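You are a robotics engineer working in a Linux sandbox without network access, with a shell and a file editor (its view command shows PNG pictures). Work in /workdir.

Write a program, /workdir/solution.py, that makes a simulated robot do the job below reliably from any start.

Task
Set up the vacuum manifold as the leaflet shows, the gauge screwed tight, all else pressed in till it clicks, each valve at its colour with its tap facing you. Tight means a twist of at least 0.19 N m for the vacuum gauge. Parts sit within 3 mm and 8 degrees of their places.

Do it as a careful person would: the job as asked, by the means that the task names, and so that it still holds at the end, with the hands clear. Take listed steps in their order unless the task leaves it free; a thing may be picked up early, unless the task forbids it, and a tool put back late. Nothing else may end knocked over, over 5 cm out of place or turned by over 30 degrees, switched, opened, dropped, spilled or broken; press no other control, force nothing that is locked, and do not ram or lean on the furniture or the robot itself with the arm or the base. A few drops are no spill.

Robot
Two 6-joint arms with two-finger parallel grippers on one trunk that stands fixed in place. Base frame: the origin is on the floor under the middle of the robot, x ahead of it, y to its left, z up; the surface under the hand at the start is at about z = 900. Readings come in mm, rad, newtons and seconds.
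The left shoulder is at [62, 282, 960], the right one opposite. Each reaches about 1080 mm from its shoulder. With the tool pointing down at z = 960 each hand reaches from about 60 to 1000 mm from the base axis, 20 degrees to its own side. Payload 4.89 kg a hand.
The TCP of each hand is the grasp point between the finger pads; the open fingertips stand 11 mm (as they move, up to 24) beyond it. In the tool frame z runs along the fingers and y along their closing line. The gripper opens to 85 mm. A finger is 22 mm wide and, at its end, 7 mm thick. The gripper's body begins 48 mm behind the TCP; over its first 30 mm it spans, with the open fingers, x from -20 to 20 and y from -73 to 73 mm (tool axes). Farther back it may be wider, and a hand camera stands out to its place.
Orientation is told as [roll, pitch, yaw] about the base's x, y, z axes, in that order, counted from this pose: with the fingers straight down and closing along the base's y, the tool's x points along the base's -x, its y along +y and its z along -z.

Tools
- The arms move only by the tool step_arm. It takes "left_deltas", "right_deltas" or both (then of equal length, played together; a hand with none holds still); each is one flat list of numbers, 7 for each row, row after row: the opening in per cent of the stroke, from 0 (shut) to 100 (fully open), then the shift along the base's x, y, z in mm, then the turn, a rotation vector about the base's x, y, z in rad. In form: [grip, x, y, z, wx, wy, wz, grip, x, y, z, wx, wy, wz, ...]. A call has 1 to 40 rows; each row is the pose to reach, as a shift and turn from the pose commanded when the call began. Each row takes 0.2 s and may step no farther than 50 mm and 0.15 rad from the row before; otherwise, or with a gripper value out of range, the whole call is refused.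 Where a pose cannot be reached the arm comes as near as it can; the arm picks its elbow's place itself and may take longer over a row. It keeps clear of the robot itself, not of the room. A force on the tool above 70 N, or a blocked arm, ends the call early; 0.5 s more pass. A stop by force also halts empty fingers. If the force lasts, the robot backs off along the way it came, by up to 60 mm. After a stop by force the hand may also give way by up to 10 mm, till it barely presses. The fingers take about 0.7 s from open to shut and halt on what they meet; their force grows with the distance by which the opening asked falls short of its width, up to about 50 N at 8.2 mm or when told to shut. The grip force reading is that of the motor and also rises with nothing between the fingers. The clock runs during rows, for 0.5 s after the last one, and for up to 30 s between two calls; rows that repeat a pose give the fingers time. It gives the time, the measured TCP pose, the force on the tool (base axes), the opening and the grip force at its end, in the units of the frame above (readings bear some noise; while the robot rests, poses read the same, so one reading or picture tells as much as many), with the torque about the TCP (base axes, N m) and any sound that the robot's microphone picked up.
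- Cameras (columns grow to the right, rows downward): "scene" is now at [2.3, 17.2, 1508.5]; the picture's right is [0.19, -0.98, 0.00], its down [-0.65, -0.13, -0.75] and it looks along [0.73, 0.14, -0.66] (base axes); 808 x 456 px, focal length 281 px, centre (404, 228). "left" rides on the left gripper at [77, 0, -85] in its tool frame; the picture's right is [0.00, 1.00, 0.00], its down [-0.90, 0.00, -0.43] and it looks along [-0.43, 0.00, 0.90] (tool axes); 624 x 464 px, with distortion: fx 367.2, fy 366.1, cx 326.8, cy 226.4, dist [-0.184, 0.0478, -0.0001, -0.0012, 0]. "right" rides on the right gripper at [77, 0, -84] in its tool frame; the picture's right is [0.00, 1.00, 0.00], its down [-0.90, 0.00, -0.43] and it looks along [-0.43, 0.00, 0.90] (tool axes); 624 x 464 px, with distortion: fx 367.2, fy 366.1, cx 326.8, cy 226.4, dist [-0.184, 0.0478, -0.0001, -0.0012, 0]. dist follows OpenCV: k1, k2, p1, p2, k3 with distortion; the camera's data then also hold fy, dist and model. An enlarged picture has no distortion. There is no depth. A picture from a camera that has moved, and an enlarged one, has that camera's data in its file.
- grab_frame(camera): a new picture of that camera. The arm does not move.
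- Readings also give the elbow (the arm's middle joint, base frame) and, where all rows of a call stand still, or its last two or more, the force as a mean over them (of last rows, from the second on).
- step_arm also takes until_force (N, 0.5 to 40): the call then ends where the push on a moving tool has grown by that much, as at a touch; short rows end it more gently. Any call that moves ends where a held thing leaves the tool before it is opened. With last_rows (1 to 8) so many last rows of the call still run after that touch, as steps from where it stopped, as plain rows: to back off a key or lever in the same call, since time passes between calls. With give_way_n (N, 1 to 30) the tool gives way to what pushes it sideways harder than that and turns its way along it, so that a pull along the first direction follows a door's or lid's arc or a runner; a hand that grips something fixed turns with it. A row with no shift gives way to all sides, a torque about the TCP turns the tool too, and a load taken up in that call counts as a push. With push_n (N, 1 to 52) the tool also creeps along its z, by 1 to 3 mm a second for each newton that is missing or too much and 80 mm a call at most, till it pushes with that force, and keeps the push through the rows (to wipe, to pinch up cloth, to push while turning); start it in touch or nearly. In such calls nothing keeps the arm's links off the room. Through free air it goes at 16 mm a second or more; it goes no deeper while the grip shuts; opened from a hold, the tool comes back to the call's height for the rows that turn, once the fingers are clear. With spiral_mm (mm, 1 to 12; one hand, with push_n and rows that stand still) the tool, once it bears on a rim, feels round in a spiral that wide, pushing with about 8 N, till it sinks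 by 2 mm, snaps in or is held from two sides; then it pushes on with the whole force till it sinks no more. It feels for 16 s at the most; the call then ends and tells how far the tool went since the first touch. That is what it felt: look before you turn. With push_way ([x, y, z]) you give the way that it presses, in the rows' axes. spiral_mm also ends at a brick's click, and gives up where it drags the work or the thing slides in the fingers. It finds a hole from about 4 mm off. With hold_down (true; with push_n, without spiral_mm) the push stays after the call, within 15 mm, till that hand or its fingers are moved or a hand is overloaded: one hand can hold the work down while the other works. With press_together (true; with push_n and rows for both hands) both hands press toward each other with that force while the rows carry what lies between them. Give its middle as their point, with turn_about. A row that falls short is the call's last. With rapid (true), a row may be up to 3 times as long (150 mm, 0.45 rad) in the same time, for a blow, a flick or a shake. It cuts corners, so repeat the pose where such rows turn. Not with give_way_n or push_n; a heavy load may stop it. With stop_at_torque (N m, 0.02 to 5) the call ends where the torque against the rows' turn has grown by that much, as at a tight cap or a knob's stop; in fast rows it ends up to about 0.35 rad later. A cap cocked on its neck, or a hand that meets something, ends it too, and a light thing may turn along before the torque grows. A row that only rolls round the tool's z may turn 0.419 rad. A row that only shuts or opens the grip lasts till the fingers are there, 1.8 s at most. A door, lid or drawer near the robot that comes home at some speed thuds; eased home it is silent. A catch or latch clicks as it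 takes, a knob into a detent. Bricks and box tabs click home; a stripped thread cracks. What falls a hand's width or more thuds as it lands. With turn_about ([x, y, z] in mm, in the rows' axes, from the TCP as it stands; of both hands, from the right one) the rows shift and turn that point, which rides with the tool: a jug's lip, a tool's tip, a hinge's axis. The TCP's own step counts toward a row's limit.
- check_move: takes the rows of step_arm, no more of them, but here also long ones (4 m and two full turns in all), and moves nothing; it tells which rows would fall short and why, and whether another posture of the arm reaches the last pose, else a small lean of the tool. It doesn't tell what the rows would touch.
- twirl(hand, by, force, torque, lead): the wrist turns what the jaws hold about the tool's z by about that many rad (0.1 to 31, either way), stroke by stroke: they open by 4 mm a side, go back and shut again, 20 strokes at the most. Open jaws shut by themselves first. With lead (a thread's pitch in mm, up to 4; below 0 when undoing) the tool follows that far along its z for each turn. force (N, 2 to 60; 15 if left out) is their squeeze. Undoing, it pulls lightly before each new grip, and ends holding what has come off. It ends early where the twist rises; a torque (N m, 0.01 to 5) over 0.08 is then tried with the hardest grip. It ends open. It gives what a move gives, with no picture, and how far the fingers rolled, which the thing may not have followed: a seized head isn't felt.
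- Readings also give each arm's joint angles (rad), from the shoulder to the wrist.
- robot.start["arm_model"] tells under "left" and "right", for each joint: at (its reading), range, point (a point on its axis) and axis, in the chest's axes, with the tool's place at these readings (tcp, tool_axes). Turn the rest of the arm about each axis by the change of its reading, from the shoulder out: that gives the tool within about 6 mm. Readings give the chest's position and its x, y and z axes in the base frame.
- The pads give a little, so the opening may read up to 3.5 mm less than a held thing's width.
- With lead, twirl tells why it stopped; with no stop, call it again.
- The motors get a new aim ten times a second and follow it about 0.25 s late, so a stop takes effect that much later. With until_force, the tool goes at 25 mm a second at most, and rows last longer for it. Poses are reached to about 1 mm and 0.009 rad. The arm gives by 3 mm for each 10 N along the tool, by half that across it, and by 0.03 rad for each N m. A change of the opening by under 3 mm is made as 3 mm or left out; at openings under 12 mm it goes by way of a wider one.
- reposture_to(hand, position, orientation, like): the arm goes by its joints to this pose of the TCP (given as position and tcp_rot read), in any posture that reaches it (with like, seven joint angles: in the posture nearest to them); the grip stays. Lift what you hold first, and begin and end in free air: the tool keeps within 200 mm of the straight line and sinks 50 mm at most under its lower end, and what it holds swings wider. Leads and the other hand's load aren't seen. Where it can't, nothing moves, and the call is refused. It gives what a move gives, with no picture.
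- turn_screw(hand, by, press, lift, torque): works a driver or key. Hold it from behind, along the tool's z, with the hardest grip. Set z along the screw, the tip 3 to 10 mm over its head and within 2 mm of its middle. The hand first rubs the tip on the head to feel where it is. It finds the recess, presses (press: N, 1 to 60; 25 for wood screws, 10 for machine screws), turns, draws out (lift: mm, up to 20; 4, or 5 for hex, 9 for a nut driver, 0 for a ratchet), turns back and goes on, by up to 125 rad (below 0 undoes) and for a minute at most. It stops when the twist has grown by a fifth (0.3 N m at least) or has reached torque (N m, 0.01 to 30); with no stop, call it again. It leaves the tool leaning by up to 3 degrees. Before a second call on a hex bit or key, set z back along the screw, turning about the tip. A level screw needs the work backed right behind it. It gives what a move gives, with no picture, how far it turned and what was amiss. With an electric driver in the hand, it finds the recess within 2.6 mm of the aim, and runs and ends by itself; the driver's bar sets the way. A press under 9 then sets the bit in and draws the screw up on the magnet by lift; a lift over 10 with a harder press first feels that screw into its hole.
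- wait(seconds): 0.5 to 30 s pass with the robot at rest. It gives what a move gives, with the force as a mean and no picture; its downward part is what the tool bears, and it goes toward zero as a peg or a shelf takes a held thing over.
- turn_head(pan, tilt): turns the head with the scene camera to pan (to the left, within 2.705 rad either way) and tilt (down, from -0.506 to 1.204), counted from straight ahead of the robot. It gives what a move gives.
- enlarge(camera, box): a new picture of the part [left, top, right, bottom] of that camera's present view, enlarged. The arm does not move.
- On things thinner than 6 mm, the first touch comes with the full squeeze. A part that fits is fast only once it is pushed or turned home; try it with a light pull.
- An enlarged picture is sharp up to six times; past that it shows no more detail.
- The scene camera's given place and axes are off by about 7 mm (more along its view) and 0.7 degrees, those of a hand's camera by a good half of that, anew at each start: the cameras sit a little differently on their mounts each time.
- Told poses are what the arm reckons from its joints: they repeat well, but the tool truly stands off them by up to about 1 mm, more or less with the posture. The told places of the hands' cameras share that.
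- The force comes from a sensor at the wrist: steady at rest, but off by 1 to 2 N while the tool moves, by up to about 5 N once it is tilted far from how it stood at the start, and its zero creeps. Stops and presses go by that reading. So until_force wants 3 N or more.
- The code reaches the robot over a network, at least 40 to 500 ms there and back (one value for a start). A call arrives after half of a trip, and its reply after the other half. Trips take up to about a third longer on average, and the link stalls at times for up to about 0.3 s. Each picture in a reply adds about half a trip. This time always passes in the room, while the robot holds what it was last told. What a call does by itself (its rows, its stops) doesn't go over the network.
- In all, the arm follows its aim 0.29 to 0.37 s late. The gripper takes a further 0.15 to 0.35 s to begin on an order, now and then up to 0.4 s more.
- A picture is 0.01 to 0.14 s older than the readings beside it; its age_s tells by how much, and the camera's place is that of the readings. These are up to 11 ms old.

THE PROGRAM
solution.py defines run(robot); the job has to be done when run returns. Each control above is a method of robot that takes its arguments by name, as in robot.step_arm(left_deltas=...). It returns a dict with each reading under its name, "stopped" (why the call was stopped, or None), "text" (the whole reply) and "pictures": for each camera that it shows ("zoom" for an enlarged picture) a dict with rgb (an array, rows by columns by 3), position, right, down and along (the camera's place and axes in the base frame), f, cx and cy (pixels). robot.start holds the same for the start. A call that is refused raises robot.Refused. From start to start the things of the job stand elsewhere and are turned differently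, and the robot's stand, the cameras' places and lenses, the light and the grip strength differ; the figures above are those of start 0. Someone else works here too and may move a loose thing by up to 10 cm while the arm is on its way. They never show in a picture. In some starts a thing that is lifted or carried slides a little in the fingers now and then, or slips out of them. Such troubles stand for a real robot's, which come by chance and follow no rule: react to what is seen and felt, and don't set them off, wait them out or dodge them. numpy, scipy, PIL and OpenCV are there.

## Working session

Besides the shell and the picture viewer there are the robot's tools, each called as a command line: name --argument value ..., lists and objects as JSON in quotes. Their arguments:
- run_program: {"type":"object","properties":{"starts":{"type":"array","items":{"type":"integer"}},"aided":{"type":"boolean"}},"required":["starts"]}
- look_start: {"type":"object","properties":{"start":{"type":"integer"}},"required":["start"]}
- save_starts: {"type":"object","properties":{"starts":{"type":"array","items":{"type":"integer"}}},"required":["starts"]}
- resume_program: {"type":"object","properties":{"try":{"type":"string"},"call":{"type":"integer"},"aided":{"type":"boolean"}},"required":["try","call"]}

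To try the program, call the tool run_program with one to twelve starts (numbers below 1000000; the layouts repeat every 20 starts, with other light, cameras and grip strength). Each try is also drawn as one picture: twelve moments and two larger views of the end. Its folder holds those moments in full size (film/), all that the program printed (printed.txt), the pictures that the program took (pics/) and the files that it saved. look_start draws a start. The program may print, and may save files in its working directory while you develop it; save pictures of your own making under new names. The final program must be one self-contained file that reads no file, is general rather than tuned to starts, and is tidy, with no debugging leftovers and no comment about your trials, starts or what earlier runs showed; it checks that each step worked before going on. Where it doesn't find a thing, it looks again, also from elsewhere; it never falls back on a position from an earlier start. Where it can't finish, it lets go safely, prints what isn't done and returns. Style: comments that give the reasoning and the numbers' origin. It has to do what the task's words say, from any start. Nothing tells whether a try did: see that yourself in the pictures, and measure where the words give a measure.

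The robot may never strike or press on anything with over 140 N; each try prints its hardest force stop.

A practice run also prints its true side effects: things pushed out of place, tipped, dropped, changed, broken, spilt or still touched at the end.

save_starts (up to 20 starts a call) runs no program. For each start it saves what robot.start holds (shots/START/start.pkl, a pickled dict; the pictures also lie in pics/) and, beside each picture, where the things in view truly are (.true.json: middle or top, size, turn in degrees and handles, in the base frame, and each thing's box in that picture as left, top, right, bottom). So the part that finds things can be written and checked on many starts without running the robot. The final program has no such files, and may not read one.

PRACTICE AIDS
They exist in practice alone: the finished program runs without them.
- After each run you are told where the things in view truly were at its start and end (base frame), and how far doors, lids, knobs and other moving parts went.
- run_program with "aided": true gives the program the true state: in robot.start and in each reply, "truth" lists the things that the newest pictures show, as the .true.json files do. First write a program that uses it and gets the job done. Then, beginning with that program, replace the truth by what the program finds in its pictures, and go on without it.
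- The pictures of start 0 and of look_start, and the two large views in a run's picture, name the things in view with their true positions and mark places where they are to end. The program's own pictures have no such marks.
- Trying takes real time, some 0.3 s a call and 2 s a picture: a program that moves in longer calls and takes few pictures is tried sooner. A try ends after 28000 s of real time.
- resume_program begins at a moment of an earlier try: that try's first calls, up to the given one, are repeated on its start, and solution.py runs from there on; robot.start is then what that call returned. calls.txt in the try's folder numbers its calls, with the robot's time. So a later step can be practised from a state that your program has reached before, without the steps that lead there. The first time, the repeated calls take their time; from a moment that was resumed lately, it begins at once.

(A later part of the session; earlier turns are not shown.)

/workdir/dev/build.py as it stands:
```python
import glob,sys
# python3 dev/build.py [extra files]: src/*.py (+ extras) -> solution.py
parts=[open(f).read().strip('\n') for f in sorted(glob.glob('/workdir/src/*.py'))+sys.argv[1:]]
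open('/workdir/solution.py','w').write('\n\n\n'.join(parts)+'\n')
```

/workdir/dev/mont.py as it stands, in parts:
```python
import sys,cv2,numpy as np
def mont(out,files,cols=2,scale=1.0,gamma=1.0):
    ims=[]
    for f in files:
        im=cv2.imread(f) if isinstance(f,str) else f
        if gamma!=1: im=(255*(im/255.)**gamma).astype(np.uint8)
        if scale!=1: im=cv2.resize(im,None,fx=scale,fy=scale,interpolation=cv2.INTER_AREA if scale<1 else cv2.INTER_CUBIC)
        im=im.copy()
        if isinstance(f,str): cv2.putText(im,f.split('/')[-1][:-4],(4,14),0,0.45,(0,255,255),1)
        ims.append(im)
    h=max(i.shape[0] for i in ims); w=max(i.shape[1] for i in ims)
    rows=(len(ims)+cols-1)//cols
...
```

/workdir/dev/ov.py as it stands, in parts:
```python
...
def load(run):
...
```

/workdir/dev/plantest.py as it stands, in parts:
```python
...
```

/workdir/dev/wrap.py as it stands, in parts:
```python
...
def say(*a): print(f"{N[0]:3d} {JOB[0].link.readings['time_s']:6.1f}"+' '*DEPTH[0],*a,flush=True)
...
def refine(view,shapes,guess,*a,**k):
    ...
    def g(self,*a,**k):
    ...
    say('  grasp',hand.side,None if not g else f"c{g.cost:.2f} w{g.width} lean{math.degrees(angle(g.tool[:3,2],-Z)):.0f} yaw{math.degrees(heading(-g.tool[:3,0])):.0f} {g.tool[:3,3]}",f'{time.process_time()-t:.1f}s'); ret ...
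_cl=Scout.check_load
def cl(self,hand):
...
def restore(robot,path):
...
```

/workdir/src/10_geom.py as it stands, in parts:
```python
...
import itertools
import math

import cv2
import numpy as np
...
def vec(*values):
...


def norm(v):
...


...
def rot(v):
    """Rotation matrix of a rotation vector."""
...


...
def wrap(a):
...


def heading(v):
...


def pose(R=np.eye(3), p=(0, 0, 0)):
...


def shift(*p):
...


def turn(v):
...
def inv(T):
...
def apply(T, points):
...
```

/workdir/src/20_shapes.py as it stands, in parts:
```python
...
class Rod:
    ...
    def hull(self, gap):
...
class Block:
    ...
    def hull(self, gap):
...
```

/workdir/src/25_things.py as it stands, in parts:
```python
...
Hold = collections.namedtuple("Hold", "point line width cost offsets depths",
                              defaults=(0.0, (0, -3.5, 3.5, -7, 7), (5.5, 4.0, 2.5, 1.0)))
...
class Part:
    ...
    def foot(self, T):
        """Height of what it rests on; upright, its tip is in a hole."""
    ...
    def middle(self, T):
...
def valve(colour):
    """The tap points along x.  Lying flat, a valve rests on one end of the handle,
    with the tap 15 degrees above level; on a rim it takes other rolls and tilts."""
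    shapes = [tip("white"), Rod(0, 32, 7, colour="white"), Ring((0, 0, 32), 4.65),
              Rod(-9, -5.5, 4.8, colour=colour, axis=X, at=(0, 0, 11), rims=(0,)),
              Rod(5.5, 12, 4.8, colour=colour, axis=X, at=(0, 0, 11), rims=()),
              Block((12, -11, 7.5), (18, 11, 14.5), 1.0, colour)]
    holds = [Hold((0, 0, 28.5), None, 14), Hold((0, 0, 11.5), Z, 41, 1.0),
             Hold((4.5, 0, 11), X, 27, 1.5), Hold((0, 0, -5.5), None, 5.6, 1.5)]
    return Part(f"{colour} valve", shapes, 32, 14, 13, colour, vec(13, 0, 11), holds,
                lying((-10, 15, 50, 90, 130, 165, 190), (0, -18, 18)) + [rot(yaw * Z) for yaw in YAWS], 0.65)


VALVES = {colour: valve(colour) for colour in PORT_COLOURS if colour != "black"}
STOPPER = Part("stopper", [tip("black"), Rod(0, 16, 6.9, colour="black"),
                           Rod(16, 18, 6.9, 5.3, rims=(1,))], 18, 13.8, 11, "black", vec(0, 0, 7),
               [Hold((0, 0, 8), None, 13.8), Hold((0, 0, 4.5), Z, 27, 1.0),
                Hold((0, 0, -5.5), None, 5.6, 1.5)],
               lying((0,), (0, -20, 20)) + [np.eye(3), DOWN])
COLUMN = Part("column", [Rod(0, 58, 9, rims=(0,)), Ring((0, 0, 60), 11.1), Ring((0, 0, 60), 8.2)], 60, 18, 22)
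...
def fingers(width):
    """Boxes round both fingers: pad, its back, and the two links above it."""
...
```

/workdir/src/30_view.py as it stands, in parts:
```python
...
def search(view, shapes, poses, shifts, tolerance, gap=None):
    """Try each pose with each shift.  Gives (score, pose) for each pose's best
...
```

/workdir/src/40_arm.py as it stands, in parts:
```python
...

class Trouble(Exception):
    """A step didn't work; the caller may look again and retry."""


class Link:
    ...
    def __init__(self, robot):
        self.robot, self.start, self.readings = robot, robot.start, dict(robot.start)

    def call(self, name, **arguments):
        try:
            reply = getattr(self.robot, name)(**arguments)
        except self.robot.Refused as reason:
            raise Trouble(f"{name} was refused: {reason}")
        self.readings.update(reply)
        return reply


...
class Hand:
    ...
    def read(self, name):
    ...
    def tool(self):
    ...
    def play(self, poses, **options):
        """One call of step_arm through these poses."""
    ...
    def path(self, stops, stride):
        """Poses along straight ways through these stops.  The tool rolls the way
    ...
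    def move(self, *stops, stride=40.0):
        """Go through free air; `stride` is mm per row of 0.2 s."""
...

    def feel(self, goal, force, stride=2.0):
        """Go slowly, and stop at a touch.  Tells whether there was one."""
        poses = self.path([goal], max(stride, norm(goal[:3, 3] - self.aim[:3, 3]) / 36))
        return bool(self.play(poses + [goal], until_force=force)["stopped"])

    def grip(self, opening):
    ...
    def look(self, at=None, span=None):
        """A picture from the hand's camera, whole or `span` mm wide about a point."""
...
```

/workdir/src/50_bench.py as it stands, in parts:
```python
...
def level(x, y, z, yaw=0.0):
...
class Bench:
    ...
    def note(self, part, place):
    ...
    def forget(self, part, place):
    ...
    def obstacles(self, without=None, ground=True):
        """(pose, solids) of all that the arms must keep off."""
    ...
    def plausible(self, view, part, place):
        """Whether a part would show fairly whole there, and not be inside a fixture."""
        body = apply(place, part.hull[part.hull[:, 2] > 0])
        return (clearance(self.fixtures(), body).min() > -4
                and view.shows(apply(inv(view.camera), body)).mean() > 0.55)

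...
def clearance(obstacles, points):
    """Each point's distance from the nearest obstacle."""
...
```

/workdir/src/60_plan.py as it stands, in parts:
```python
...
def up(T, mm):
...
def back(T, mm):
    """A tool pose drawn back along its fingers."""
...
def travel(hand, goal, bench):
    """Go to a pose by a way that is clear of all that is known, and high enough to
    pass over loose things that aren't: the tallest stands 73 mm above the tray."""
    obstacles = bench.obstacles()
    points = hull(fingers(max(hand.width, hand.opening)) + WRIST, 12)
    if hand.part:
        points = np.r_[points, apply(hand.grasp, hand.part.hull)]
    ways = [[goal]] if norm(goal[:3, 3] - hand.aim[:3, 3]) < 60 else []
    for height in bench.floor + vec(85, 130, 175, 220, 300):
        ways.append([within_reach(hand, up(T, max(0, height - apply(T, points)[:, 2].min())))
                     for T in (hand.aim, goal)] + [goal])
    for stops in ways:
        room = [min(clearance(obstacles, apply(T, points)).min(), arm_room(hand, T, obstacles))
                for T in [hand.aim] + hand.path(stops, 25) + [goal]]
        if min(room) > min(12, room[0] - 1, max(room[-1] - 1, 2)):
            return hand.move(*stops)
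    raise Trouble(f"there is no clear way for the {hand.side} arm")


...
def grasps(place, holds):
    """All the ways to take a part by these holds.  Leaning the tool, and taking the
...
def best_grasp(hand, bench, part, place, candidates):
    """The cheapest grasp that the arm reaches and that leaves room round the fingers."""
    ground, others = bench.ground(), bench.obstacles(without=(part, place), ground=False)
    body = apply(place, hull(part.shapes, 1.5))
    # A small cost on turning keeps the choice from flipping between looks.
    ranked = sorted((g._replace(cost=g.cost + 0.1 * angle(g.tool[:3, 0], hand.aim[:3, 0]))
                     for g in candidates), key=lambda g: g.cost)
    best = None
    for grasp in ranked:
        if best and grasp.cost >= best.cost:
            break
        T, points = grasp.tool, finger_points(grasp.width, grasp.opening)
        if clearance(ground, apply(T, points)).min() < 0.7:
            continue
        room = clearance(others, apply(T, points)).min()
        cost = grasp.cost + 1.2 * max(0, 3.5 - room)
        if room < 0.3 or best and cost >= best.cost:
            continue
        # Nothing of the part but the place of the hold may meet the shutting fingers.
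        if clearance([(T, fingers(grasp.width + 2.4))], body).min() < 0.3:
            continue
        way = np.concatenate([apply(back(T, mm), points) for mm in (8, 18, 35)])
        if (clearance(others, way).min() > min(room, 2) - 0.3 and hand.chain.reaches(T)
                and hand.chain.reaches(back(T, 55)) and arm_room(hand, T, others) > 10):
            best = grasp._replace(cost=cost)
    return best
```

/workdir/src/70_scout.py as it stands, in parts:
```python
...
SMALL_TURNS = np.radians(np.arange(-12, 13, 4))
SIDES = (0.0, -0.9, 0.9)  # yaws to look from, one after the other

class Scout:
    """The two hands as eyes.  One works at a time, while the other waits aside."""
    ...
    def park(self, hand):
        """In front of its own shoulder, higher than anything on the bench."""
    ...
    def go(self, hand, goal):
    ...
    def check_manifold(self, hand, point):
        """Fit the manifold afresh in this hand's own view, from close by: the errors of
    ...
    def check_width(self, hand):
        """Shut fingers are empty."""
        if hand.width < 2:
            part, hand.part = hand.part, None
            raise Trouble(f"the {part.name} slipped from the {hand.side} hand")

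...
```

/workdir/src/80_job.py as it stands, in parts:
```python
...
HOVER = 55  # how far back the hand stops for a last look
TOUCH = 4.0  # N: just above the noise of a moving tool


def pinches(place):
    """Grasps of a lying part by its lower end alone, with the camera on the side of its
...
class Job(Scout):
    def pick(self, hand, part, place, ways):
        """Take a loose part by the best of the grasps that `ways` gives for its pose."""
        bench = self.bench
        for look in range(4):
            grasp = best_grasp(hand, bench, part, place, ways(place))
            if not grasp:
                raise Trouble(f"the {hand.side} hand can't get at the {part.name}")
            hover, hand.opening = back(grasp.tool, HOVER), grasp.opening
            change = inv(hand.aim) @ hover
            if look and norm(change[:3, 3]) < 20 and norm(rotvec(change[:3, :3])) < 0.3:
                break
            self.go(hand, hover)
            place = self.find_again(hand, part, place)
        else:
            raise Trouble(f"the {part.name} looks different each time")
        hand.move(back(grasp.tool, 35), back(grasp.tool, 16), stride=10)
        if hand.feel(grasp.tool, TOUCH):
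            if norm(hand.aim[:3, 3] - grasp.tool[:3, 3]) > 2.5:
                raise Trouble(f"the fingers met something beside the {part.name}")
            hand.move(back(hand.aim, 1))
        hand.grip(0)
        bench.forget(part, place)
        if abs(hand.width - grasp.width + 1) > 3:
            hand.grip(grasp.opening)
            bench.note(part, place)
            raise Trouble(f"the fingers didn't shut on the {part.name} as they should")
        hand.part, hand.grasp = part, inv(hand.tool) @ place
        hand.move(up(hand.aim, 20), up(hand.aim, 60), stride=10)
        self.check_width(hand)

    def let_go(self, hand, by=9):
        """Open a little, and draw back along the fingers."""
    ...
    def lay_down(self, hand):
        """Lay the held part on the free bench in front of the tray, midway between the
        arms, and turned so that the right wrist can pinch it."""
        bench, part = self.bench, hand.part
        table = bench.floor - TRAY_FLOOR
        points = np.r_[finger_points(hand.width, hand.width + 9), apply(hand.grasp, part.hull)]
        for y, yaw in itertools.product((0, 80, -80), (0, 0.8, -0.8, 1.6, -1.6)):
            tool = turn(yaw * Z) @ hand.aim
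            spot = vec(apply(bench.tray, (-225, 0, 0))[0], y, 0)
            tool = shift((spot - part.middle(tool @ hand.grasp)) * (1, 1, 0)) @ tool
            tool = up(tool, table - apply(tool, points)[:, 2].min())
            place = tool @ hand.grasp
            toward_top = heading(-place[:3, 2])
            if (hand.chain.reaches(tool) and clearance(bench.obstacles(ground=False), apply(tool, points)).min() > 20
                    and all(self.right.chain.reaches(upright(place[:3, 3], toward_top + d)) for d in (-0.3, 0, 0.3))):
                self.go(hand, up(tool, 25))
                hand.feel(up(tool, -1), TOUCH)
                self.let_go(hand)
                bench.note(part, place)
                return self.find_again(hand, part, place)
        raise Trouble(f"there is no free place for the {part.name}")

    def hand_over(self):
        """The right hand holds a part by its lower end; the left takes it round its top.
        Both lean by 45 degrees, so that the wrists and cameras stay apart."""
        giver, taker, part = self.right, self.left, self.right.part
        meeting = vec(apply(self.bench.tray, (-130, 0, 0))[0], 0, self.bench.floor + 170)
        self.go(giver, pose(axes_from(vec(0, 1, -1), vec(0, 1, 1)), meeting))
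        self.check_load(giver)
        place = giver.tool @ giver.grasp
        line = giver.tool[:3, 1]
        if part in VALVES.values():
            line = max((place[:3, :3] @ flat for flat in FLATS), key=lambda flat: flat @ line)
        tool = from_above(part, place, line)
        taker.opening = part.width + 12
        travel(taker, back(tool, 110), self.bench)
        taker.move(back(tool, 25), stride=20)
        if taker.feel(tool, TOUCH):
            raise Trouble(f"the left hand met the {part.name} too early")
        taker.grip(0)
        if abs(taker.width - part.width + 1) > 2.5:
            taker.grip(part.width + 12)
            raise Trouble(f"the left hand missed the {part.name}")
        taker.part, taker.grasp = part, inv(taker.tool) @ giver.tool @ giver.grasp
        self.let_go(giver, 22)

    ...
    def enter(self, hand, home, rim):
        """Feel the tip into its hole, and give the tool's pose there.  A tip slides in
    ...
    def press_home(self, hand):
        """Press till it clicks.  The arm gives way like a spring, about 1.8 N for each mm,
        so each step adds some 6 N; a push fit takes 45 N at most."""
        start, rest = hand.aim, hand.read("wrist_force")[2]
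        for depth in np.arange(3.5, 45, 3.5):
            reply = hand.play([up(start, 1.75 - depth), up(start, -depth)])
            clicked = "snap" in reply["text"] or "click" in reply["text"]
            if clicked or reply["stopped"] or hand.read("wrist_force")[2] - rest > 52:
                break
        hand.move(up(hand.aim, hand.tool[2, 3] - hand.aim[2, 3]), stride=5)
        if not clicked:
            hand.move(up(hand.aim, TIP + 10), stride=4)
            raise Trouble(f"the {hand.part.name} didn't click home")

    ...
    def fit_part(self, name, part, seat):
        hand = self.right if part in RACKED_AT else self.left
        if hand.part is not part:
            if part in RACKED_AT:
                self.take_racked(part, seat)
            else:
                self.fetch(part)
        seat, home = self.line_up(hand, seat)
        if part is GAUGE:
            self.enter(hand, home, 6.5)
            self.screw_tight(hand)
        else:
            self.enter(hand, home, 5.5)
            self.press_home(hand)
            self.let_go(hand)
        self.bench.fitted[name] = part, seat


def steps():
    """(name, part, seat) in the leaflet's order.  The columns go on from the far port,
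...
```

```bash
cd /workdir && python3 dev/plantest.py
```

```text
20 sto c4.9 w14 r1.5 l15 | sto NONE | sto P0.8 c0.1 w14 r23.4 l0 | red c3.5 w27 r4.1 l16 | yel up | gre up | blu P1.6 c0.0 w14 r12.3 l0 5s
21 sto c1.1 w14 r3.1 l0 | sto NONE | sto P0.8 c0.1 w14 r7.2 l0 | red up | yel c0.1 w14 r4.6 l0 | gre up | blu P1.7 c1.4 w41 r4.7 l2 3s
23 sto c2.1 w27 r3.7 l3 | sto c0.5 w14 r6.7 l0 | red c0.5 w14 r13.5 l0 | yel up | gre c2.1 w6 r16.3 l0 | blu c0.3 w14 r17.8 l0 1s
24 sto c3.2 w6 r3.0 l0 | sto P2.6 c2.0 w27 r17.6 l0 | red c1.5 w41 r7.3 l2 | yel c1.2 w41 r3.7 l2 | gre c3.0 w6 r3.8 l0 | blu up 2s
25 sto P1.3 c0.6 w14 r30.8 l0 | sto P2.5 c0.0 w14 r15.4 l0 | red up | yel c0.2 w14 r8.0 l0 | gre c3.0 w41 r4.8 l14 | blu c0.1 w14 r5.2 l0 1s
26 sto c1.8 w14 r3.3 l0 | sto c0.5 w14 r8.5 l0 | red c2.9 w41 r2.8 l2 | yel c3.3 w6 r3.3 l15 | gre c6.2 w41 r1.4 l30 | blu c0.1 w14 r17.4 l0 3s
27 sto P0.9 c0.0 w14 r19.8 l0 | sto c1.1 w14 r4.1 l0 | red P2.3 c1.2 w41 r4.7 l1 | yel NONE | gre c2.2 w6 r11.8 l0 | blu up 2s
29 sto c0.1 w14 r5.6 l0 | sto P0.7 c0.1 w14 r25.4 l0 | red c2.2 w6 r5.5 l0 | yel c3.7 w14 r2.6 l15 | gre c0.0 w14 r5.4 l0 | blu c0.2 w14 r6.3 l0 2s
30 sto c0.7 w14 r3.4 l0 | sto c1.2 w27 r10.2 l1 | red c1.0 w41 r8.3 l0 | yel c2.4 w41 r3.5 l16 | gre c0.1 w14 r9.6 l0 | blu c0.3 w14 r14.6 l0 2s
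31 sto c0.1 w14 r3.7 l0 | sto c0.1 w14 r13.6 l0 | red c0.7 w14 r3.0 l0 | yel up | gre up | blu up 1s
32 sto c0.0 w14 r12.5 l0 | sto c2.0 w14 r15.6 l15 | red c2.1 w6 r28.8 l0 | yel c2.6 w6 r6.7 l0 | gre c0.1 w14 r3.5 l0 | blu up 2s
35 sto c0.1 w14 r12.4 l0 | sto c0.0 w14 r16.1 l0 | red c0.0 w14 r17.3 l0 | yel c0.1 w14 r15.4 l0 | gre c0.1 w14 r3.7 l0 | blu c2.1 w6 r30.4 l0 1s
36 sto c1.7 w27 r3.7 l0 | sto NONE | sto c1.5 w14 r2.8 l0 | red c0.3 w14 r13.1 l0 | yel NONE | gre c2.1 w6 r26.5 l0 | blu P1.9 c2.1 w6 r16.9 l0 5s
37 sto c0.6 w14 r30.3 l0 | sto NONE | red c1.2 w14 r3.2 l0 | yel NONE | gre c0.6 w14 r10.8 l0 | blu P2.8 c2.5 w6 r29.8 l0 2s
38 sto c1.1 w14 r2.7 l0 | sto c0.0 w14 r36.9 l0 | red c0.1 w14 r20.7 l0 | yel P3.1 c0.1 w14 r5.1 l0 | gre c3.7 w41 r1.8 l1 | blu c0.0 w14 r13.1 l0 2s
39 sto P1.4 c0.5 w14 r24.1 l0 | sto c4.0 w14 r2.0 l15 | red c0.5 w14 r24.6 l0 | yel c0.6 w14 r3.4 l0 | gre c0.6 w14 r4.1 l15 | blu c0.0 w14 r11.0 l0 2s
```

```bash
cd /workdir && cat > dev/pt2.py <<'EOF'
exec(open('/workdir/dev/lib.py').read()); import types
PARTS={p.name:p for p in [*VALVES.values(),STOPPER]}
B=pickle.load(open('/workdir/dev/benches.pkl','rb'))
ims=[]
for s in (20,26,27,36,37,38,39,29):
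    d=B[s]; print(s,'holder',apply(inv(d['tray']),d['holder'][:3,3]),np.degrees(heading(d['holder'][:3,0])).round(1))
    for n,T in d['loose']:
        L=inv(d['tray'])@T; p=PARTS[n]
        print('   ',n,L[:3,3].round(1),'axis',L[:3,2],'tap',L[:3,0],'foot',round(p.foot(L),1))
EOF
python3 dev/pt2.py; cat shots/0/*scene.true.json 2>/dev/null | head -c 1500; ls shots/0 shots/0/pics
```

```text
20 holder [ -0.11 299.47   0.2 ] -0.2
    stopper [-18.6 405.9   7.6] axis [-0.86 -0.51  0.03] tap [ 0.51 -0.86 -0.  ] foot 0.7
    stopper [-38.8 362.3  10.9] axis [-0.98  0.   -0.21] tap [ 0.   -1.   -0.03] foot 0.8
    red valve [ -2.3 184.9   8. ] axis [ 0.76  0.65 -0.03] tap [-0.62  0.74  0.28] foot 0.2
    yellow valve [-34.8 354.2  16.5] axis [ 0. -0.  1.] tap [-1. -0.  0.] foot 16.5
    green valve [ 35.3 354.2  15.9] axis [-0.01 -0.    1.  ] tap [-1.   -0.01 -0.01] foot 15.9
    blue valve [-87.4 238.2   8.5] axis [-0.92  0.39 -0.02] tap [-0.37 -0.88  0.28] foot 1.0
    stopper [ 51.4 -40.9   6.6] axis [0.29 0.96 0.03] tap [-0.96  0.29  0.01] foot -0.3
26 holder [  0.16 299.55  -0.62] 0.0
    stopper [-130.1  301.1    7.3] axis [0.73 0.68 0.02] tap [-0.68  0.73  0.01] foot 0.4
    stopper [128.3 264.    5.5] axis [-0.98  0.19  0.04] tap [-0.19 -0.98  0.  ] foot -1.4
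    red valve [ 68.3 338.    7. ] axis [-0.15 -0.99 -0.02] tap [ 0.96 -0.15  0.24] foot -1.1
    yellow valve [-85.3 398.4  10.6] axis [ 0.94  0.31 -0.11] tap [-0.17  0.74  0.65] foot -0.1
    green valve [ 61.  398.8   6.6] axis [-0.95 -0.3  -0.02] tap [ 0.29 -0.92  0.27] foot -0.9
    blue valve [-79.1 250.2   7.6] axis [-0.59 -0.81 -0.01] tap [ 0.78 -0.57  0.27] foot 0.2
27 holder [  0.31 299.37  -0.03] 0.0
    stopper [-94.5 237.1   8. ] axis [ 1.    0.08 -0.  ] tap [-0.08  1.    0.04] foot 1.0
    stopper [115.8 264.7   6. ] axis [ 0.75 -0.66 -0.  ] tap [ 0.66  0.75 -0.04] foot -1.0
    red valve [ 20.8 197.8   7.4] axis [ 0.96  0.28 -0.03] tap [-0.27  0.92  0.28] foot -0.4
    yellow valve [-32.8 381.5   7.9] axis [ 0.88  0.48 -0.02] tap [-0.46  0.84  0.3 ] foot 0.2
    green valve [ 80.1 364.2   7.1] axis [-0.57 -0.82 -0.02] tap [ 0.78 -0.55  0.3 ] foot -0.5
    blue valve [-34.3 299.4  16.3] axis [0. 0. 1.] tap [-1. -0.  0.] foot 16.3
36 holder [  0.1  299.41   0.07] 0.2
    stopper [ -3.2 216.4   7.1] axis [ 1.   -0.01  0.  ] tap [0.01 1.   0.  ] foot 0.2
    stopper [-40.5 260.7  10.8] axis [-0.98 -0.   -0.22] tap [ 0. -1. -0.] foot 0.6
    stopper [-70.3 235.9   7.6] axis [-0.71  0.71  0.01] tap [-0.71 -0.71  0.  ] foot 0.7
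    red valve [ 61.5 227.4  16.1] axis [ 0.82  0.49 -0.31] tap [-0.54  0.84 -0.09] foot -0.4
    yellow valve [-25.5 390.2   8. ] axis [ 0.96 -0.29 -0.02] tap [0.28 0.91 0.29] foot 0.2
    green valve [ 92.  363.7   7.2] axis [-1.   -0.07 -0.01] tap [ 0.07 -0.96  0.27] foot -0.3
    blue valve [-99.4 307.6   8.7] axis [ 0.94 -0.35 -0.02] tap [0.34 0.9  0.26] foot 0.9
37 holder [  0.7  299.94  -2.52] -0.1
    stopper [ 60.3 174.9   5.1] axis [-0.41 -0.91  0.01] tap [ 0.91 -0.41 -0.  ] foot -1.8
    red valve [ 98.7 238.7   4.9] axis [ 1.    0.1  -0.02] tap [-0.09  0.96  0.27] foot -2.7
    yellow valve [ -0.5 407.6   4.8] axis [-0.61 -0.79 -0.03] tap [ 0.75 -0.59  0.29] foot -3.1
    green valve [ 84.6 404.9   6.7] axis [ 0.29 -0.96 -0.03] tap [-0.46 -0.16  0.87] foot -3.8
    blue valve [-87.5 281.9   5.6] axis [ 0.98  0.2  -0.  ] tap [-0.19  0.95  0.26] foot -1.9
    stopper [136.  104.    5.2] axis [-0.25 -0.97  0.01] tap [ 0.97 -0.25 -0.  ] foot -1.7
38 holder [  0.15 299.6   -0.22] -0.1
    stopper [-86.8 269.2   7.1] axis [0.66 0.75 0.04] tap [-0.75  0.66  0.  ] foot 0.3
    red valve [ 40.3 215.3   7.2] axis [-0.3  -0.95 -0.01] tap [ 0.91 -0.29  0.29] foot -0.1
    yellow valve [-94.  331.5   8.5] axis [-0.76  0.64 -0.02] tap [-0.63 -0.74  0.24] foot 0.5
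    green valve [ 64.4 348.7   8.7] axis [ 0.18 -0.98 -0.02] tap [0.97 0.18 0.15] foot -0.6
    blue valve [-88.2 247.1   8.1] axis [-0.99 -0.16 -0.02] tap [ 0.15 -0.95  0.29] foot 0.6
    stopper [ 83.7 128.7   6.4] axis [-0.94 -0.34  0.03] tap [ 0.34 -0.94 -0.02] foot -0.5
39 holder [  0.14 299.05  -0.1 ] 0.1
    red valve [ 67.5 323.5   6.9] axis [ 0.96  0.26 -0.03] tap [-0.25  0.93  0.28] foot -0.9
    yellow valve [ -2.8 408.4  15.3] axis [-0.92  0.4   0.  ] tap [-0.39 -0.89 -0.24] foot 0.3
    green valve [ 46.8 424.7  14.1] axis [-0.88 -0.47  0.02] tap [ 0.46 -0.86 -0.22] foot -0.4
    blue valve [-79.6 388.1   8.7] axis [-0.9  -0.43 -0.02] tap [ 0.41 -0.87  0.25] foot 0.9
    stopper [ 97.8 -17.4   6. ] axis [ 0.99 -0.13 -0.01] tap [ 0.13  0.99 -0.  ] foot -1.0
    stopper [-121.9   63.1    8.1] axis [-0.76 -0.65  0.  ] tap [ 0.65 -0.76 -0.01] foot 1.2
29 holder [ -0.4  299.36   0.26] 0.0
    stopper [-119.7  229.5    7.9] axis [ 0.7  -0.71  0.  ] tap [ 0.71  0.7  -0.  ] foot 1.0
    red valve [ 76.4 271.1   7.7] axis [-0.48 -0.88 -0.03] tap [ 0.84 -0.47  0.28] foot -0.1
    yellow valve [-62.2 397.2   8.6] axis [-0.49 -0.87 -0.02] tap [ 0.84 -0.47  0.28] foot 0.8
    green valve [102.8 322.3   7.6] axis [-0.96  0.28 -0.02] tap [-0.28 -0.92  0.28] foot -0.0
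    blue valve [-18.4 209.4   7.9] axis [-0.05 -1.   -0.01] tap [-0.96  0.04  0.28] foot 0.4
    stopper [ 59.5 -12.6   6.8] axis [-0.29 -0.96 -0.02] tap [ 0.96 -0.29 -0.01] foot -0.4
shots/0:
pics
start.pkl

shots/0/pics:
000_left.json
000_left.png
000_left.true.json
000_right.json
000_right.png
000_right.true.json
000_scene.json
000_scene.png
000_scene.true.json
```

```bash
cd /workdir && python3 - <<'EOF'
import re
p='src/25_things.py'; s=open(p).read()
s=s.replace("""    holds = [Hold((0, 0, 28.5), None, 14), Hold((0, 0, 11.5), Z, 41, 1.0),
             Hold((4.5, 0, 11), X, 27, 1.5), Hold((0, 0, -5.5), None, 5.6, 1.5)]
""","""    holds = [Hold((0, 0, 28.5), None, 14), Hold((0, 0, 11.5), Z, 41, 1.0),
             Hold((4.5, 0, 11), X, 27, 1.5), Hold((0, 0, -5.5), None, 5.6, 1.5)]
    # The handle's upper end stands out even where the body is hemmed in.
    holds += [Hold((15, y, 11), Z, 7, 2.0, depths=(2.5, 1.0, 0.0)) for y in (-8, 8)]
""")
s=s.replace("""               [Hold((0, 0, 8), None, 13.8), Hold((0, 0, 4.5), Z, 27, 1.0),
                Hold((0, 0, -5.5), None, 5.6, 1.5)],
""","""               [Hold((0, 0, 8), None, 13.8), Hold((0, 0, 4.5), Z, 27, 1.0), Hold((0, 0, -5.5), None, 5.6, 1.5)]
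               # Corner to corner: the pads' friction holds it up to 35 degrees askew.
               + [Hold((1.3 * side, 0, 4.5), rot(side * skew * Y) @ Z, width, 1.0 + 2 * skew)
                  for side in (-1, 1) for skew, width in ((0.3, 28.1), (0.6, 26.8))],
""")
open(p,'w').write(s)
p='src/60_plan.py'; s=open(p).read()
s=s.replace("clearance([(T, fingers(grasp.width + 2.4))], body)","clearance([(T, fingers(grasp.width + 2.4) + fingers(grasp.opening))], body)")
open(p,'w').write(s)
EOF
cat > dev/mc.py <<'EOF'
exec(open('/workdir/dev/lib.py').read()); import types
st=pickle.load(open('/workdir/shots/0/start.pkl','rb')); link=types.SimpleNamespace(start=st,readings=st)
H=[Hand(link,'left'),Hand(link,'right')]
rng=np.random.default_rng(int(sys.argv[1]))
b=Bench(); b.tray=level(707,110,904); b.holder=b.tray@shift(0,300,0); b.manifold=b.tray@shift(-46,35,60)
for p in (STOPPER,VALVES['red']):
    n=0;cs=[];t0=time.time()
    while n<120:
        R=rot(rng.uniform(0,6.3)*Z)@rot(math.pi/2*Y)@rot(math.radians(90+(0 if p is STOPPER else rng.choice([15,165])))*Z)
        T=pose(R,(rng.uniform(-150,150),rng.uniform(130,420),0)); T=b.tray@up(T,-p.foot(T))
        c=clearance(b.obstacles(ground=False),apply(T,hull(p.shapes,1.5))).min()
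        if not 0<c<8: continue
        n+=1; g=best_grasp(H[0],b,p,T,grasps(T,p.holds)); cs.append(g.cost if g else 99)
        L=inv(b.tray)@T
        if not g or g.cost>5.5: print(p.name,L[:3,3].round(0),L[:3,2].round(2),L[:3,0].round(2),round(c,1),g and (round(g.cost,1),g.width))
    print(p.name,np.percentile(cs,[25,50,75,90,97]),time.time()-t0)
EOF
python3 dev/plantest.py | grep -E "^(20|26|27|36|37|38|39)" & python3 dev/mc.py 1; wait
```

```text
20 sto c4.1 w27 r2.6 l1 | sto NONE | sto P0.8 c0.1 w14 r23.4 l0 | red c2.1 w7 r5.6 l1 | yel up | gre up | blu P1.6 c0.0 w14 r12.3 l0 7s
26 sto c1.8 w14 r3.3 l0 | sto c0.5 w14 r8.5 l0 | red c2.1 w7 r10.9 l2 | yel c2.3 w7 r13.1 l6 | gre c3.3 w7 r3.3 l15 | blu c0.1 w14 r17.4 l0 2s
27 sto P0.9 c0.0 w14 r19.8 l0 | sto c1.1 w14 r4.1 l0 | red P2.3 c1.2 w41 r4.7 l1 | yel c2.1 w7 r6.8 l1 | gre c2.1 w7 r11.0 l1 | blu up 1s
36 sto c1.7 w27 r3.7 l0 | sto NONE | sto c1.5 w14 r2.8 l0 | red c0.3 w14 r13.1 l0 | yel c2.2 w7 r9.5 l1 | gre c2.1 w6 r26.5 l0 | blu P1.9 c2.1 w6 r16.9 l0 6s
37 sto c0.6 w14 r30.3 l0 | sto c4.8 w28 r1.7 l0 | red c1.2 w14 r3.2 l0 | yel c3.0 w7 r4.2 l15 | gre c0.6 w14 r10.8 l0 | blu P2.8 c2.1 w7 r7.3 l0 2s
38 sto c1.1 w14 r2.7 l0 | sto c0.0 w14 r36.9 l0 | red c0.1 w14 r20.7 l0 | yel P3.1 c0.1 w14 r5.1 l0 | gre c2.1 w7 r11.3 l1 | blu c0.0 w14 r13.1 l0 1s
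39 sto P1.4 c0.5 w14 r24.1 l0 | sto c2.5 w27 r3.6 l0 | red c0.5 w14 r24.6 l0 | yel c0.6 w14 r3.4 l0 | gre c0.6 w14 r4.1 l15 | blu c0.0 w14 r11.0 l0 1s
stopper [0.63 1.82 2.29 2.83 4.44] 32.30852961540222
red valve [0.12 1.13 2.06 2.1  2.17] 21.81534194946289
```

```bash
cd /workdir && sed -i 's/body = apply(place, part.hull\[part.hull\[:, 2\] > 0\])/body = apply(place, part.hull[part.hull[:, 2] >= 0])/' src/50_bench.py && cat > dev/x3.py <<'EOF'
def main(robot):
    j=restore(robot,'/workdir/runs/014_start0/s97.pkl')
    for step in steps():
        if step[0] not in j.bench.fitted: j.fit_part(*step)
    j.park(j.left); j.park(j.right)
EOF
python3 dev/build.py dev/wrap.py dev/x3.py
```

```text
(no output)
```

resume_program --try "014_start0" --call 97

```text
start 0: the program ran to its end; ended at 339 s after 6 calls; force stops 0; side effects: none; picture: runs/015_start0/film.png
truly, at the start (base frame, mm): vacuum gauge middle [657.0, -248.0, 950.0], turned -90.0 degrees; luer stopper middle [635.0, 515.0, 911.0], turned 25.0 degrees; luer stopper middle [709.0, 73.0, 911.0], turned -106.0 degrees; red luer valve middle [661.0, 306.0, 912.0], turned -45.0 degrees; yellow luer valve middle [617.0, 465.0, 931.0], turned -90.0 degrees; green luer valve middle [687.0, 465.0, 931.0], turned -90.0 degrees; blue luer valve middle [557.0, 349.0, 912.0], turned 72.0 degrees; binding column middle [622.0, -140.0, 942.0], turned -90.0 degrees; binding column middle [622.0, -190.0, 942.0], turned -90.0 degrees; binding column middle [692.0, -140.0, 942.0], turned -90.0 degrees; binding column middle [692.0, -190.0, 942.0], turned -90.0 degrees; vacuum manifold middle [607.0, 108.0, 934.0], turned -90.0 degrees; valve holder middle [657.0, 410.0, 912.0], turned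 -90.0 degrees; manifold tray middle [657.0, 110.0, 906.0], turned -90.0 degrees
truly, at the end (base frame, mm): vacuum gauge middle [609.0, -4.0, 977.0], turned -84.0 degrees; luer stopper middle [638.0, 515.0, 911.0], turned -51.0 degrees; luer stopper middle [611.0, 165.0, 969.0], turned -103.0 degrees; red luer valve middle [661.0, 306.0, 912.0], turned -45.0 degrees; yellow luer valve middle [618.0, 465.0, 931.0], turned -90.0 degrees; green luer valve middle [688.0, 465.0, 931.0], turned -90.0 degrees; blue luer valve middle [557.0, 349.0, 912.0], turned 72.0 degrees; binding column middle [622.0, -140.0, 942.0], turned -90.0 degrees; binding column middle [622.0, -190.0, 942.0], turned -90.0 degrees; binding column middle [692.0, -140.0, 942.0], turned -90.0 degrees; binding column middle [692.0, -190.0, 942.0], turned -90.0 degrees; valve holder middle [657.0, 410.0, 912.0], turned -90.0 degrees; leaflet middle [808.0, 790.0, 1033.0], turned -73.0 degrees; conical flask middle [965.0, 375.0, 987.0], turned 95.0 degrees; foil cap middle [965.0, 375.0, 1066.0], turned 95.0 degrees; vacuum manifold middle [607.0, 108.0, 934.0], turned -91.0 degrees
truly, parts that move: rear unit fourth drawer slides from 0 (shut) to 300 (open) mm: 0 at the start, 0 to 0 on the way, 0 at the end
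103  338.8    !! the fingers didn't shut on the stopper as they should
cpu 8
```

```bash
cd /workdir && cat runs/015_start0/log.txt && cat runs/015_start0/calls.txt | tail -8 | cut -c1-250 && python3 dev/ov.py 015 100 2>&1 | tail -3
```

```text
 97  317.8 fit_part the stopper in port 6 stopper 
 97  317.8  fetch stopper
 97  317.8   seek stopper
 97  317.8     grasp right None 0.0s
 97  317.8     grasp left c3.54 w26.8 lean0 yaw-94 [634.56 509.69 929.61] 1.5s
 97  317.8     grasp right None 2.8s
 97  317.8   pick left stopper  
 97  317.8      grasp left c3.54 w26.8 lean0 yaw-94 [634.56 509.69 929.61] 1.4s
 99  327.2      spot 0.58 sto[636 513 911]t89
 99  327.2      grasp left c2.78 w26.8 lean1 yaw-94 [635.02 507.22 929.51] 0.9s
103  338.8    !! the fingers didn't shut on the stopper as they should
Traceback (most recent call last):
  File "solution.py", line 1729, in run
    try: main(robot)
         ~~~~^^^^^^^
  File "solution.py", line 1738, in main
    if step[0] not in j.bench.fitted: j.fit_part(*step)
                                      ~~~~~~~~~~^^^^^^^
  File "solution.py", line 1702, in fp
    dump(self,f's{N[0]}.pkl'); _fp(self,name,part,seat)
                               ~~~^^^^^^^^^^^^^^^^^^^^^
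  File "solution.py", line 1672, in g
    try: r=f(self,*a,**k)
           ~^^^^^^^^^^^^^
  File "solution.py", line 1603, in fit_part
    self.fetch(part)
    ~~~~~~~~~~^^^^^^
  File "solution.py", line 1672, in g
    try: r=f(self,*a,**k)
           ~^^^^^^^^^^^^^
  File "solution.py", line 1509, in fetch
    self.pick(hand, part, place, lambda T: grasps(T, part.holds))
    ~~~~~~~~~^^^^^^^^^^^^^^^^^^^^^^^^^^^^^^^^^^^^^^^^^^^^^^^^^^^^
  File "solution.py", line 1672, in g
    try: r=f(self,*a,**k)
           ~^^^^^^^^^^^^^
  File "solution.py", line 1440, in pick
    raise Trouble(f"the fingers didn't shut on the {part.name} as they should")
<run_path>.Trouble: the fingers didn't shut on the stopper as they should
96 315.5 s step_arm
97 317.8 s step_arm
98 327.2 s step_arm
99 327.7 s enlarge
100 332.1 s step_arm
101 335.0 s step_arm
102 337.0 s step_arm
103 338.8 s step_arm
  File "/workdir/dev/ov.py", line 7, in view_of
    k=[e['n'] for e in D['views']].index(n); e=D['views'][k]; v=View(loadpic(sorted(glob.glob(f'{d}/pics/*_zoom.png'))[k-len(D['views'])]),e['camera'],e['white']); v.tool=e['tool']; v.screens=[(e['tool'],fingers(e['width']))]; v.e=e; return v
ValueError: 100 is not in list
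```

```bash
cd /workdir && python3 dev/ov.py 015 99 && cp v/a.png v/b.png && ls runs/015_start0/film && python3 - <<'EOF'
import cv2,numpy as np,glob
a=cv2.imread('/workdir/v/b.png'); f=sorted(glob.glob('/workdir/runs/015_start0/film/*'))
b=cv2.imread(f[-1]); print(b.shape)
b=cv2.resize(b,(int(b.shape[1]*a.shape[0]/b.shape[0]),a.shape[0]))
cv2.imwrite('/workdir/v/a.png',np.hstack([a,b]))
EOF
```

```text
00_0s.png
01_18s.png
02_30s.png
03_49s.png
04_63s.png
05_86s.png
06_98s.png
07_145s.png
08_221s.png
09_258s.png
10_288s.png
11_339s.png
(400, 640, 3)
```

View /workdir/v/a.png

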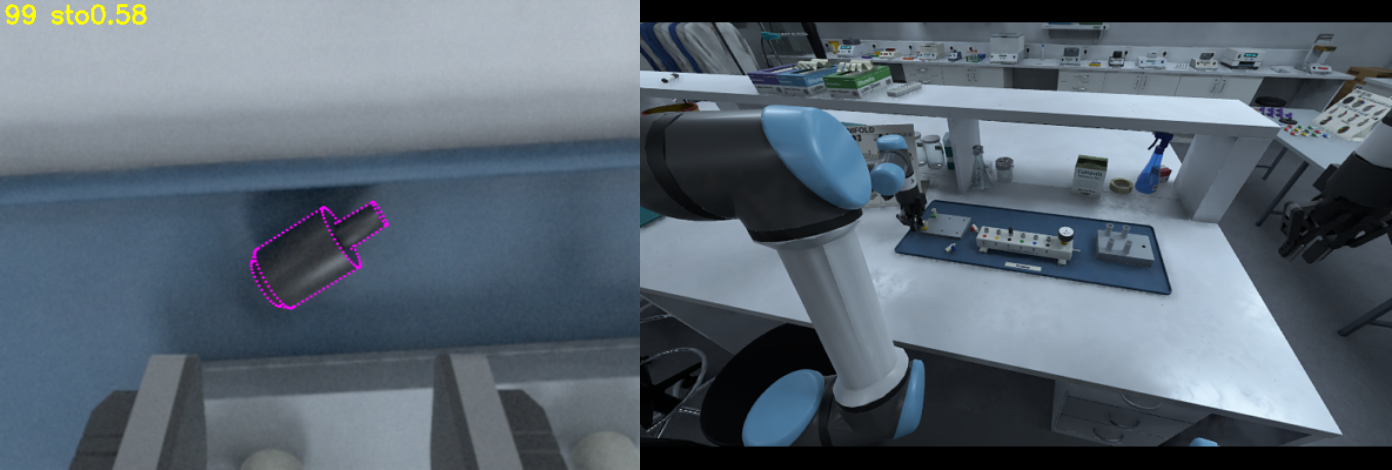

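```bash
cd /workdir && python3 - <<'EOF'
def sub(p,a,b):
    s=open(p).read(); assert s.count(a)==1,(p,a,s.count(a)); open(p,'w').write(s.replace(a,b))
A='src/40_arm.py'
sub(A,"""        self.robot, self.start, self.readings = robot, robot.start, dict(robot.start)
""","""        self.robot, self.start, self.readings = robot, robot.start, dict(robot.start)
        self.clicked = False  # whether the microphone has picked up a push fit going home
""")
sub(A,"""        self.readings.update(reply)
""","""        self.readings.update(reply)
        self.clicked |= bool(re.search("heard:.*(snap|click)", reply["text"]))
""")
sub('src/10_geom.py',"import math\n","import math\nimport re\n")
sub(A,'''class Trouble(Exception):''','''TOUCH = 4.0  # N: just above the noise of a moving tool


class Trouble(Exception):''')
sub(A,'''    def feel(self, goal, force, stride=2.0):
        """Go slowly, and stop at a touch.  Tells whether there was one."""
        poses = self.path([goal], max(stride, norm(goal[:3, 3] - self.aim[:3, 3]) / 36))
        return bool(self.play(poses + [goal], until_force=force)["stopped"])
''','''    def feel(self, goal, force=TOUCH, stride=2.0):
        """Go slowly, and stop at a touch.  Tells whether there was one."""
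        poses = self.path([goal], max(stride, norm(goal[:3, 3] - self.aim[:3, 3]) / 36))
        return bool(self.play(poses + [goal], until_force=force)["stopped"])

    def approach(self, goal):
        """Go down among things, any of which may have been moved since it was seen."""
        start = self.aim
        if self.feel(goal, 6.0, 5.0):
            self.move(start, stride=15)
            raise Trouble(f"the {self.side} hand met something on its way")
''')
P='src/60_plan.py'
sub(P,"""            return hand.move(*stops)
""","""            if len(stops) > 1 and stops[-2][2, 3] > goal[2, 3] + 5:
                hand.move(*stops[:-1])
                return hand.approach(goal)
            return hand.move(*stops)
""")
J='src/80_job.py'
sub(J,"TOUCH = 4.0  # N: just above the noise of a moving tool\n","")
sub(J,'''    def pick(self, hand, part, place, ways):
        """Take a loose part by the best of the grasps that `ways` gives for its pose."""''','''    def pick(self, hand, part, place, ways, leeway=3.0):
        """Take a loose part by the best of the grasps that `ways` gives for its pose.
        A width within `leeway` of the planned one shows that it hasn't turned."""''')
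sub(J,'''        hand.move(back(grasp.tool, 35), back(grasp.tool, 16), stride=10)
        if hand.feel(grasp.tool, TOUCH):
            if norm(hand.aim[:3, 3] - grasp.tool[:3, 3]) > 2.5:
                raise Trouble(f"the fingers met something beside the {part.name}")
            hand.move(back(hand.aim, 1))
        hand.grip(0)
        bench.forget(part, place)
        if abs(hand.width - grasp.width + 1) > 3:
            hand.grip(grasp.opening)
            bench.note(part, place)
            raise Trouble(f"the fingers didn't shut on the {part.name} as they should")
''','''        hand.move(back(grasp.tool, HOVER - 10), stride=10)
        hand.approach(back(grasp.tool, 14))
        if hand.feel(grasp.tool):
            if norm(hand.aim[:3, 3] - grasp.tool[:3, 3]) > 2.5:
                hand.move(back(grasp.tool, HOVER), stride=10)
                raise Trouble(f"the fingers met something beside the {part.name}")
            hand.move(back(hand.aim, 1))
        hand.grip(0)
        if hand.width < EMPTY or abs(hand.width - grasp.width) > leeway:
            self.let_go(hand, grasp.opening - hand.width)
            raise Trouble(f"the fingers didn't shut on the {part.name} as they should")
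        bench.forget(part, place)
''')
sub(J,"hand.feel(up(tool, -1), TOUCH)","hand.feel(up(tool, -1))")
sub(J,"if taker.feel(tool, TOUCH):\n","if taker.feel(tool):\n            taker.move(back(tool, HOVER), stride=15)\n")
sub(J,"""        if abs(taker.width - part.width + 1) > 2.5:
            taker.grip(part.width + 12)
""","""        if abs(taker.width - part.width) > 2.5:
            self.let_go(taker, part.width + 12 - taker.width)
""")
sub(J,"self.pick(hand, part, place, lambda T: grasps(T, part.holds))","self.pick(hand, part, place, lambda T: grasps(T, part.holds), leeway=np.inf)")
sub(J,'''            reply = hand.play([up(start, 1.75 - depth), up(start, -depth)])
            clicked = "snap" in reply["text"] or "click" in reply["text"]
            if clicked or reply["stopped"] or hand.read("wrist_force")[2] - rest > 52:
                break
        hand.move(up(hand.aim, hand.tool[2, 3] - hand.aim[2, 3]), stride=5)
        if not clicked:
''','''            if self.link.clicked or hand.read("wrist_force")[2] - rest > 52:
                break
            if hand.play([up(start, 1.75 - depth), up(start, -depth)])["stopped"]:
                break
        hand.move(up(hand.aim, hand.tool[2, 3] - hand.aim[2, 3]), stride=5)
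        if not self.link.clicked:
''')
sub(J,'''            self.enter(hand, home, 5.5)
            self.press_home(hand)
            self.let_go(hand)
''','''            self.link.clicked = False
            self.enter(hand, home, 5.5)
            self.press_home(hand)
            self.let_go(hand)
        self.check_seat(hand, part, seat)
''')
S='src/70_scout.py'
sub(S,"SIDES = (0.0","EMPTY = 2.0  # mm: fingers that shut further than this hold nothing\nSIDES = (0.0")
sub(S,'''        """Shut fingers are empty."""
        if hand.width < 2:''','''        if hand.width < EMPTY:''')
s=open(S).read()
s+='''
    def check_seat(self, hand, part, seat):
        """Look at a part that was let go.  The port fixes it sideways, so one picture
        tells its height and its turn."""
        self.check_manifold(hand, apply(self.bench.manifold, seat[:3, 3]))
        guess = self.bench.manifold @ seat
        view = hand.look(part.middle(guess), part.length + 60)
        score, found = refine(view, part.shapes, guess, vec(0.3, 0.3, 2, 0.01, 0.01, 0.1), 2.5, gap=0.7)
        return score, found
'''
open(S,'w').write(s)
sub('dev/wrap.py',"def pose_dummy" if False else "_cl=Scout.check_load","""_gr=Hand.grip
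def gr(self,o):
    _gr(self,o); o==0 and say('  shut',self.side,self.width,self.read('gripper_force'),self.read('wrist_force'))
Hand.grip=gr
_cl=Scout.check_load""")
EOF
python3 dev/build.py dev/wrap.py dev/x3.py
```

```text
(no output)
```

resume_program --try "014_start0" --call 97

```text
start 0: the program ran to its end; ended at 630 s after 127 calls; force stops 0; side effects: vac valve red is still touched; picture: runs/016_start0/film.png
truly, at the start (base frame, mm): vacuum gauge middle [657.0, -248.0, 950.0], turned -90.0 degrees; luer stopper middle [635.0, 515.0, 911.0], turned 25.0 degrees; luer stopper middle [709.0, 73.0, 911.0], turned -106.0 degrees; red luer valve middle [661.0, 306.0, 912.0], turned -45.0 degrees; yellow luer valve middle [617.0, 465.0, 931.0], turned -90.0 degrees; green luer valve middle [687.0, 465.0, 931.0], turned -90.0 degrees; blue luer valve middle [557.0, 349.0, 912.0], turned 72.0 degrees; binding column middle [622.0, -140.0, 942.0], turned -90.0 degrees; binding column middle [622.0, -190.0, 942.0], turned -90.0 degrees; binding column middle [692.0, -140.0, 942.0], turned -90.0 degrees; binding column middle [692.0, -190.0, 942.0], turned -90.0 degrees; vacuum manifold middle [607.0, 108.0, 934.0], turned -90.0 degrees; valve holder middle [657.0, 410.0, 912.0], turned -90.0 degrees; manifold tray middle [657.0, 110.0, 906.0], turned -90.0 degrees
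truly, at the end (base frame, mm): vacuum gauge middle [609.0, -4.0, 977.0], turned -84.0 degrees; luer stopper middle [610.0, 45.0, 969.0], turned -103.0 degrees; luer stopper middle [611.0, 165.0, 969.0], turned -103.0 degrees; red luer valve middle [605.0, 244.0, 987.0], turned -88.0 degrees; yellow luer valve middle [618.0, 465.0, 931.0], turned -90.0 degrees; green luer valve middle [688.0, 465.0, 931.0], turned -90.0 degrees; blue luer valve middle [557.0, 349.0, 912.0], turned 72.0 degrees; binding column middle [622.0, -140.0, 942.0], turned -90.0 degrees; binding column middle [622.0, -190.0, 942.0], turned -90.0 degrees; binding column middle [692.0, -140.0, 942.0], turned -90.0 degrees; binding column middle [692.0, -190.0, 942.0], turned -90.0 degrees; vacuum manifold middle [607.0, 108.0, 934.0], turned -91.0 degrees; manifold tray middle [657.0, 110.0, 906.0], turned -90.0 degrees; valve holder middle [657.0, 410.0, 912.0], turned -90.0 degrees; foil cap middle [1035.0, 285.0, 983.0], turned 89.0 degrees; column holder middle [657.0, -190.0, 921.0], turned -90.0 degrees
truly, parts that move: rear unit fourth drawer slides from 0 (shut) to 300 (open) mm: 0 at the start, 0 to 0 on the way, 0 at the end
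224  629.6   !! the red valve didn't find its hole
cpu 18
```

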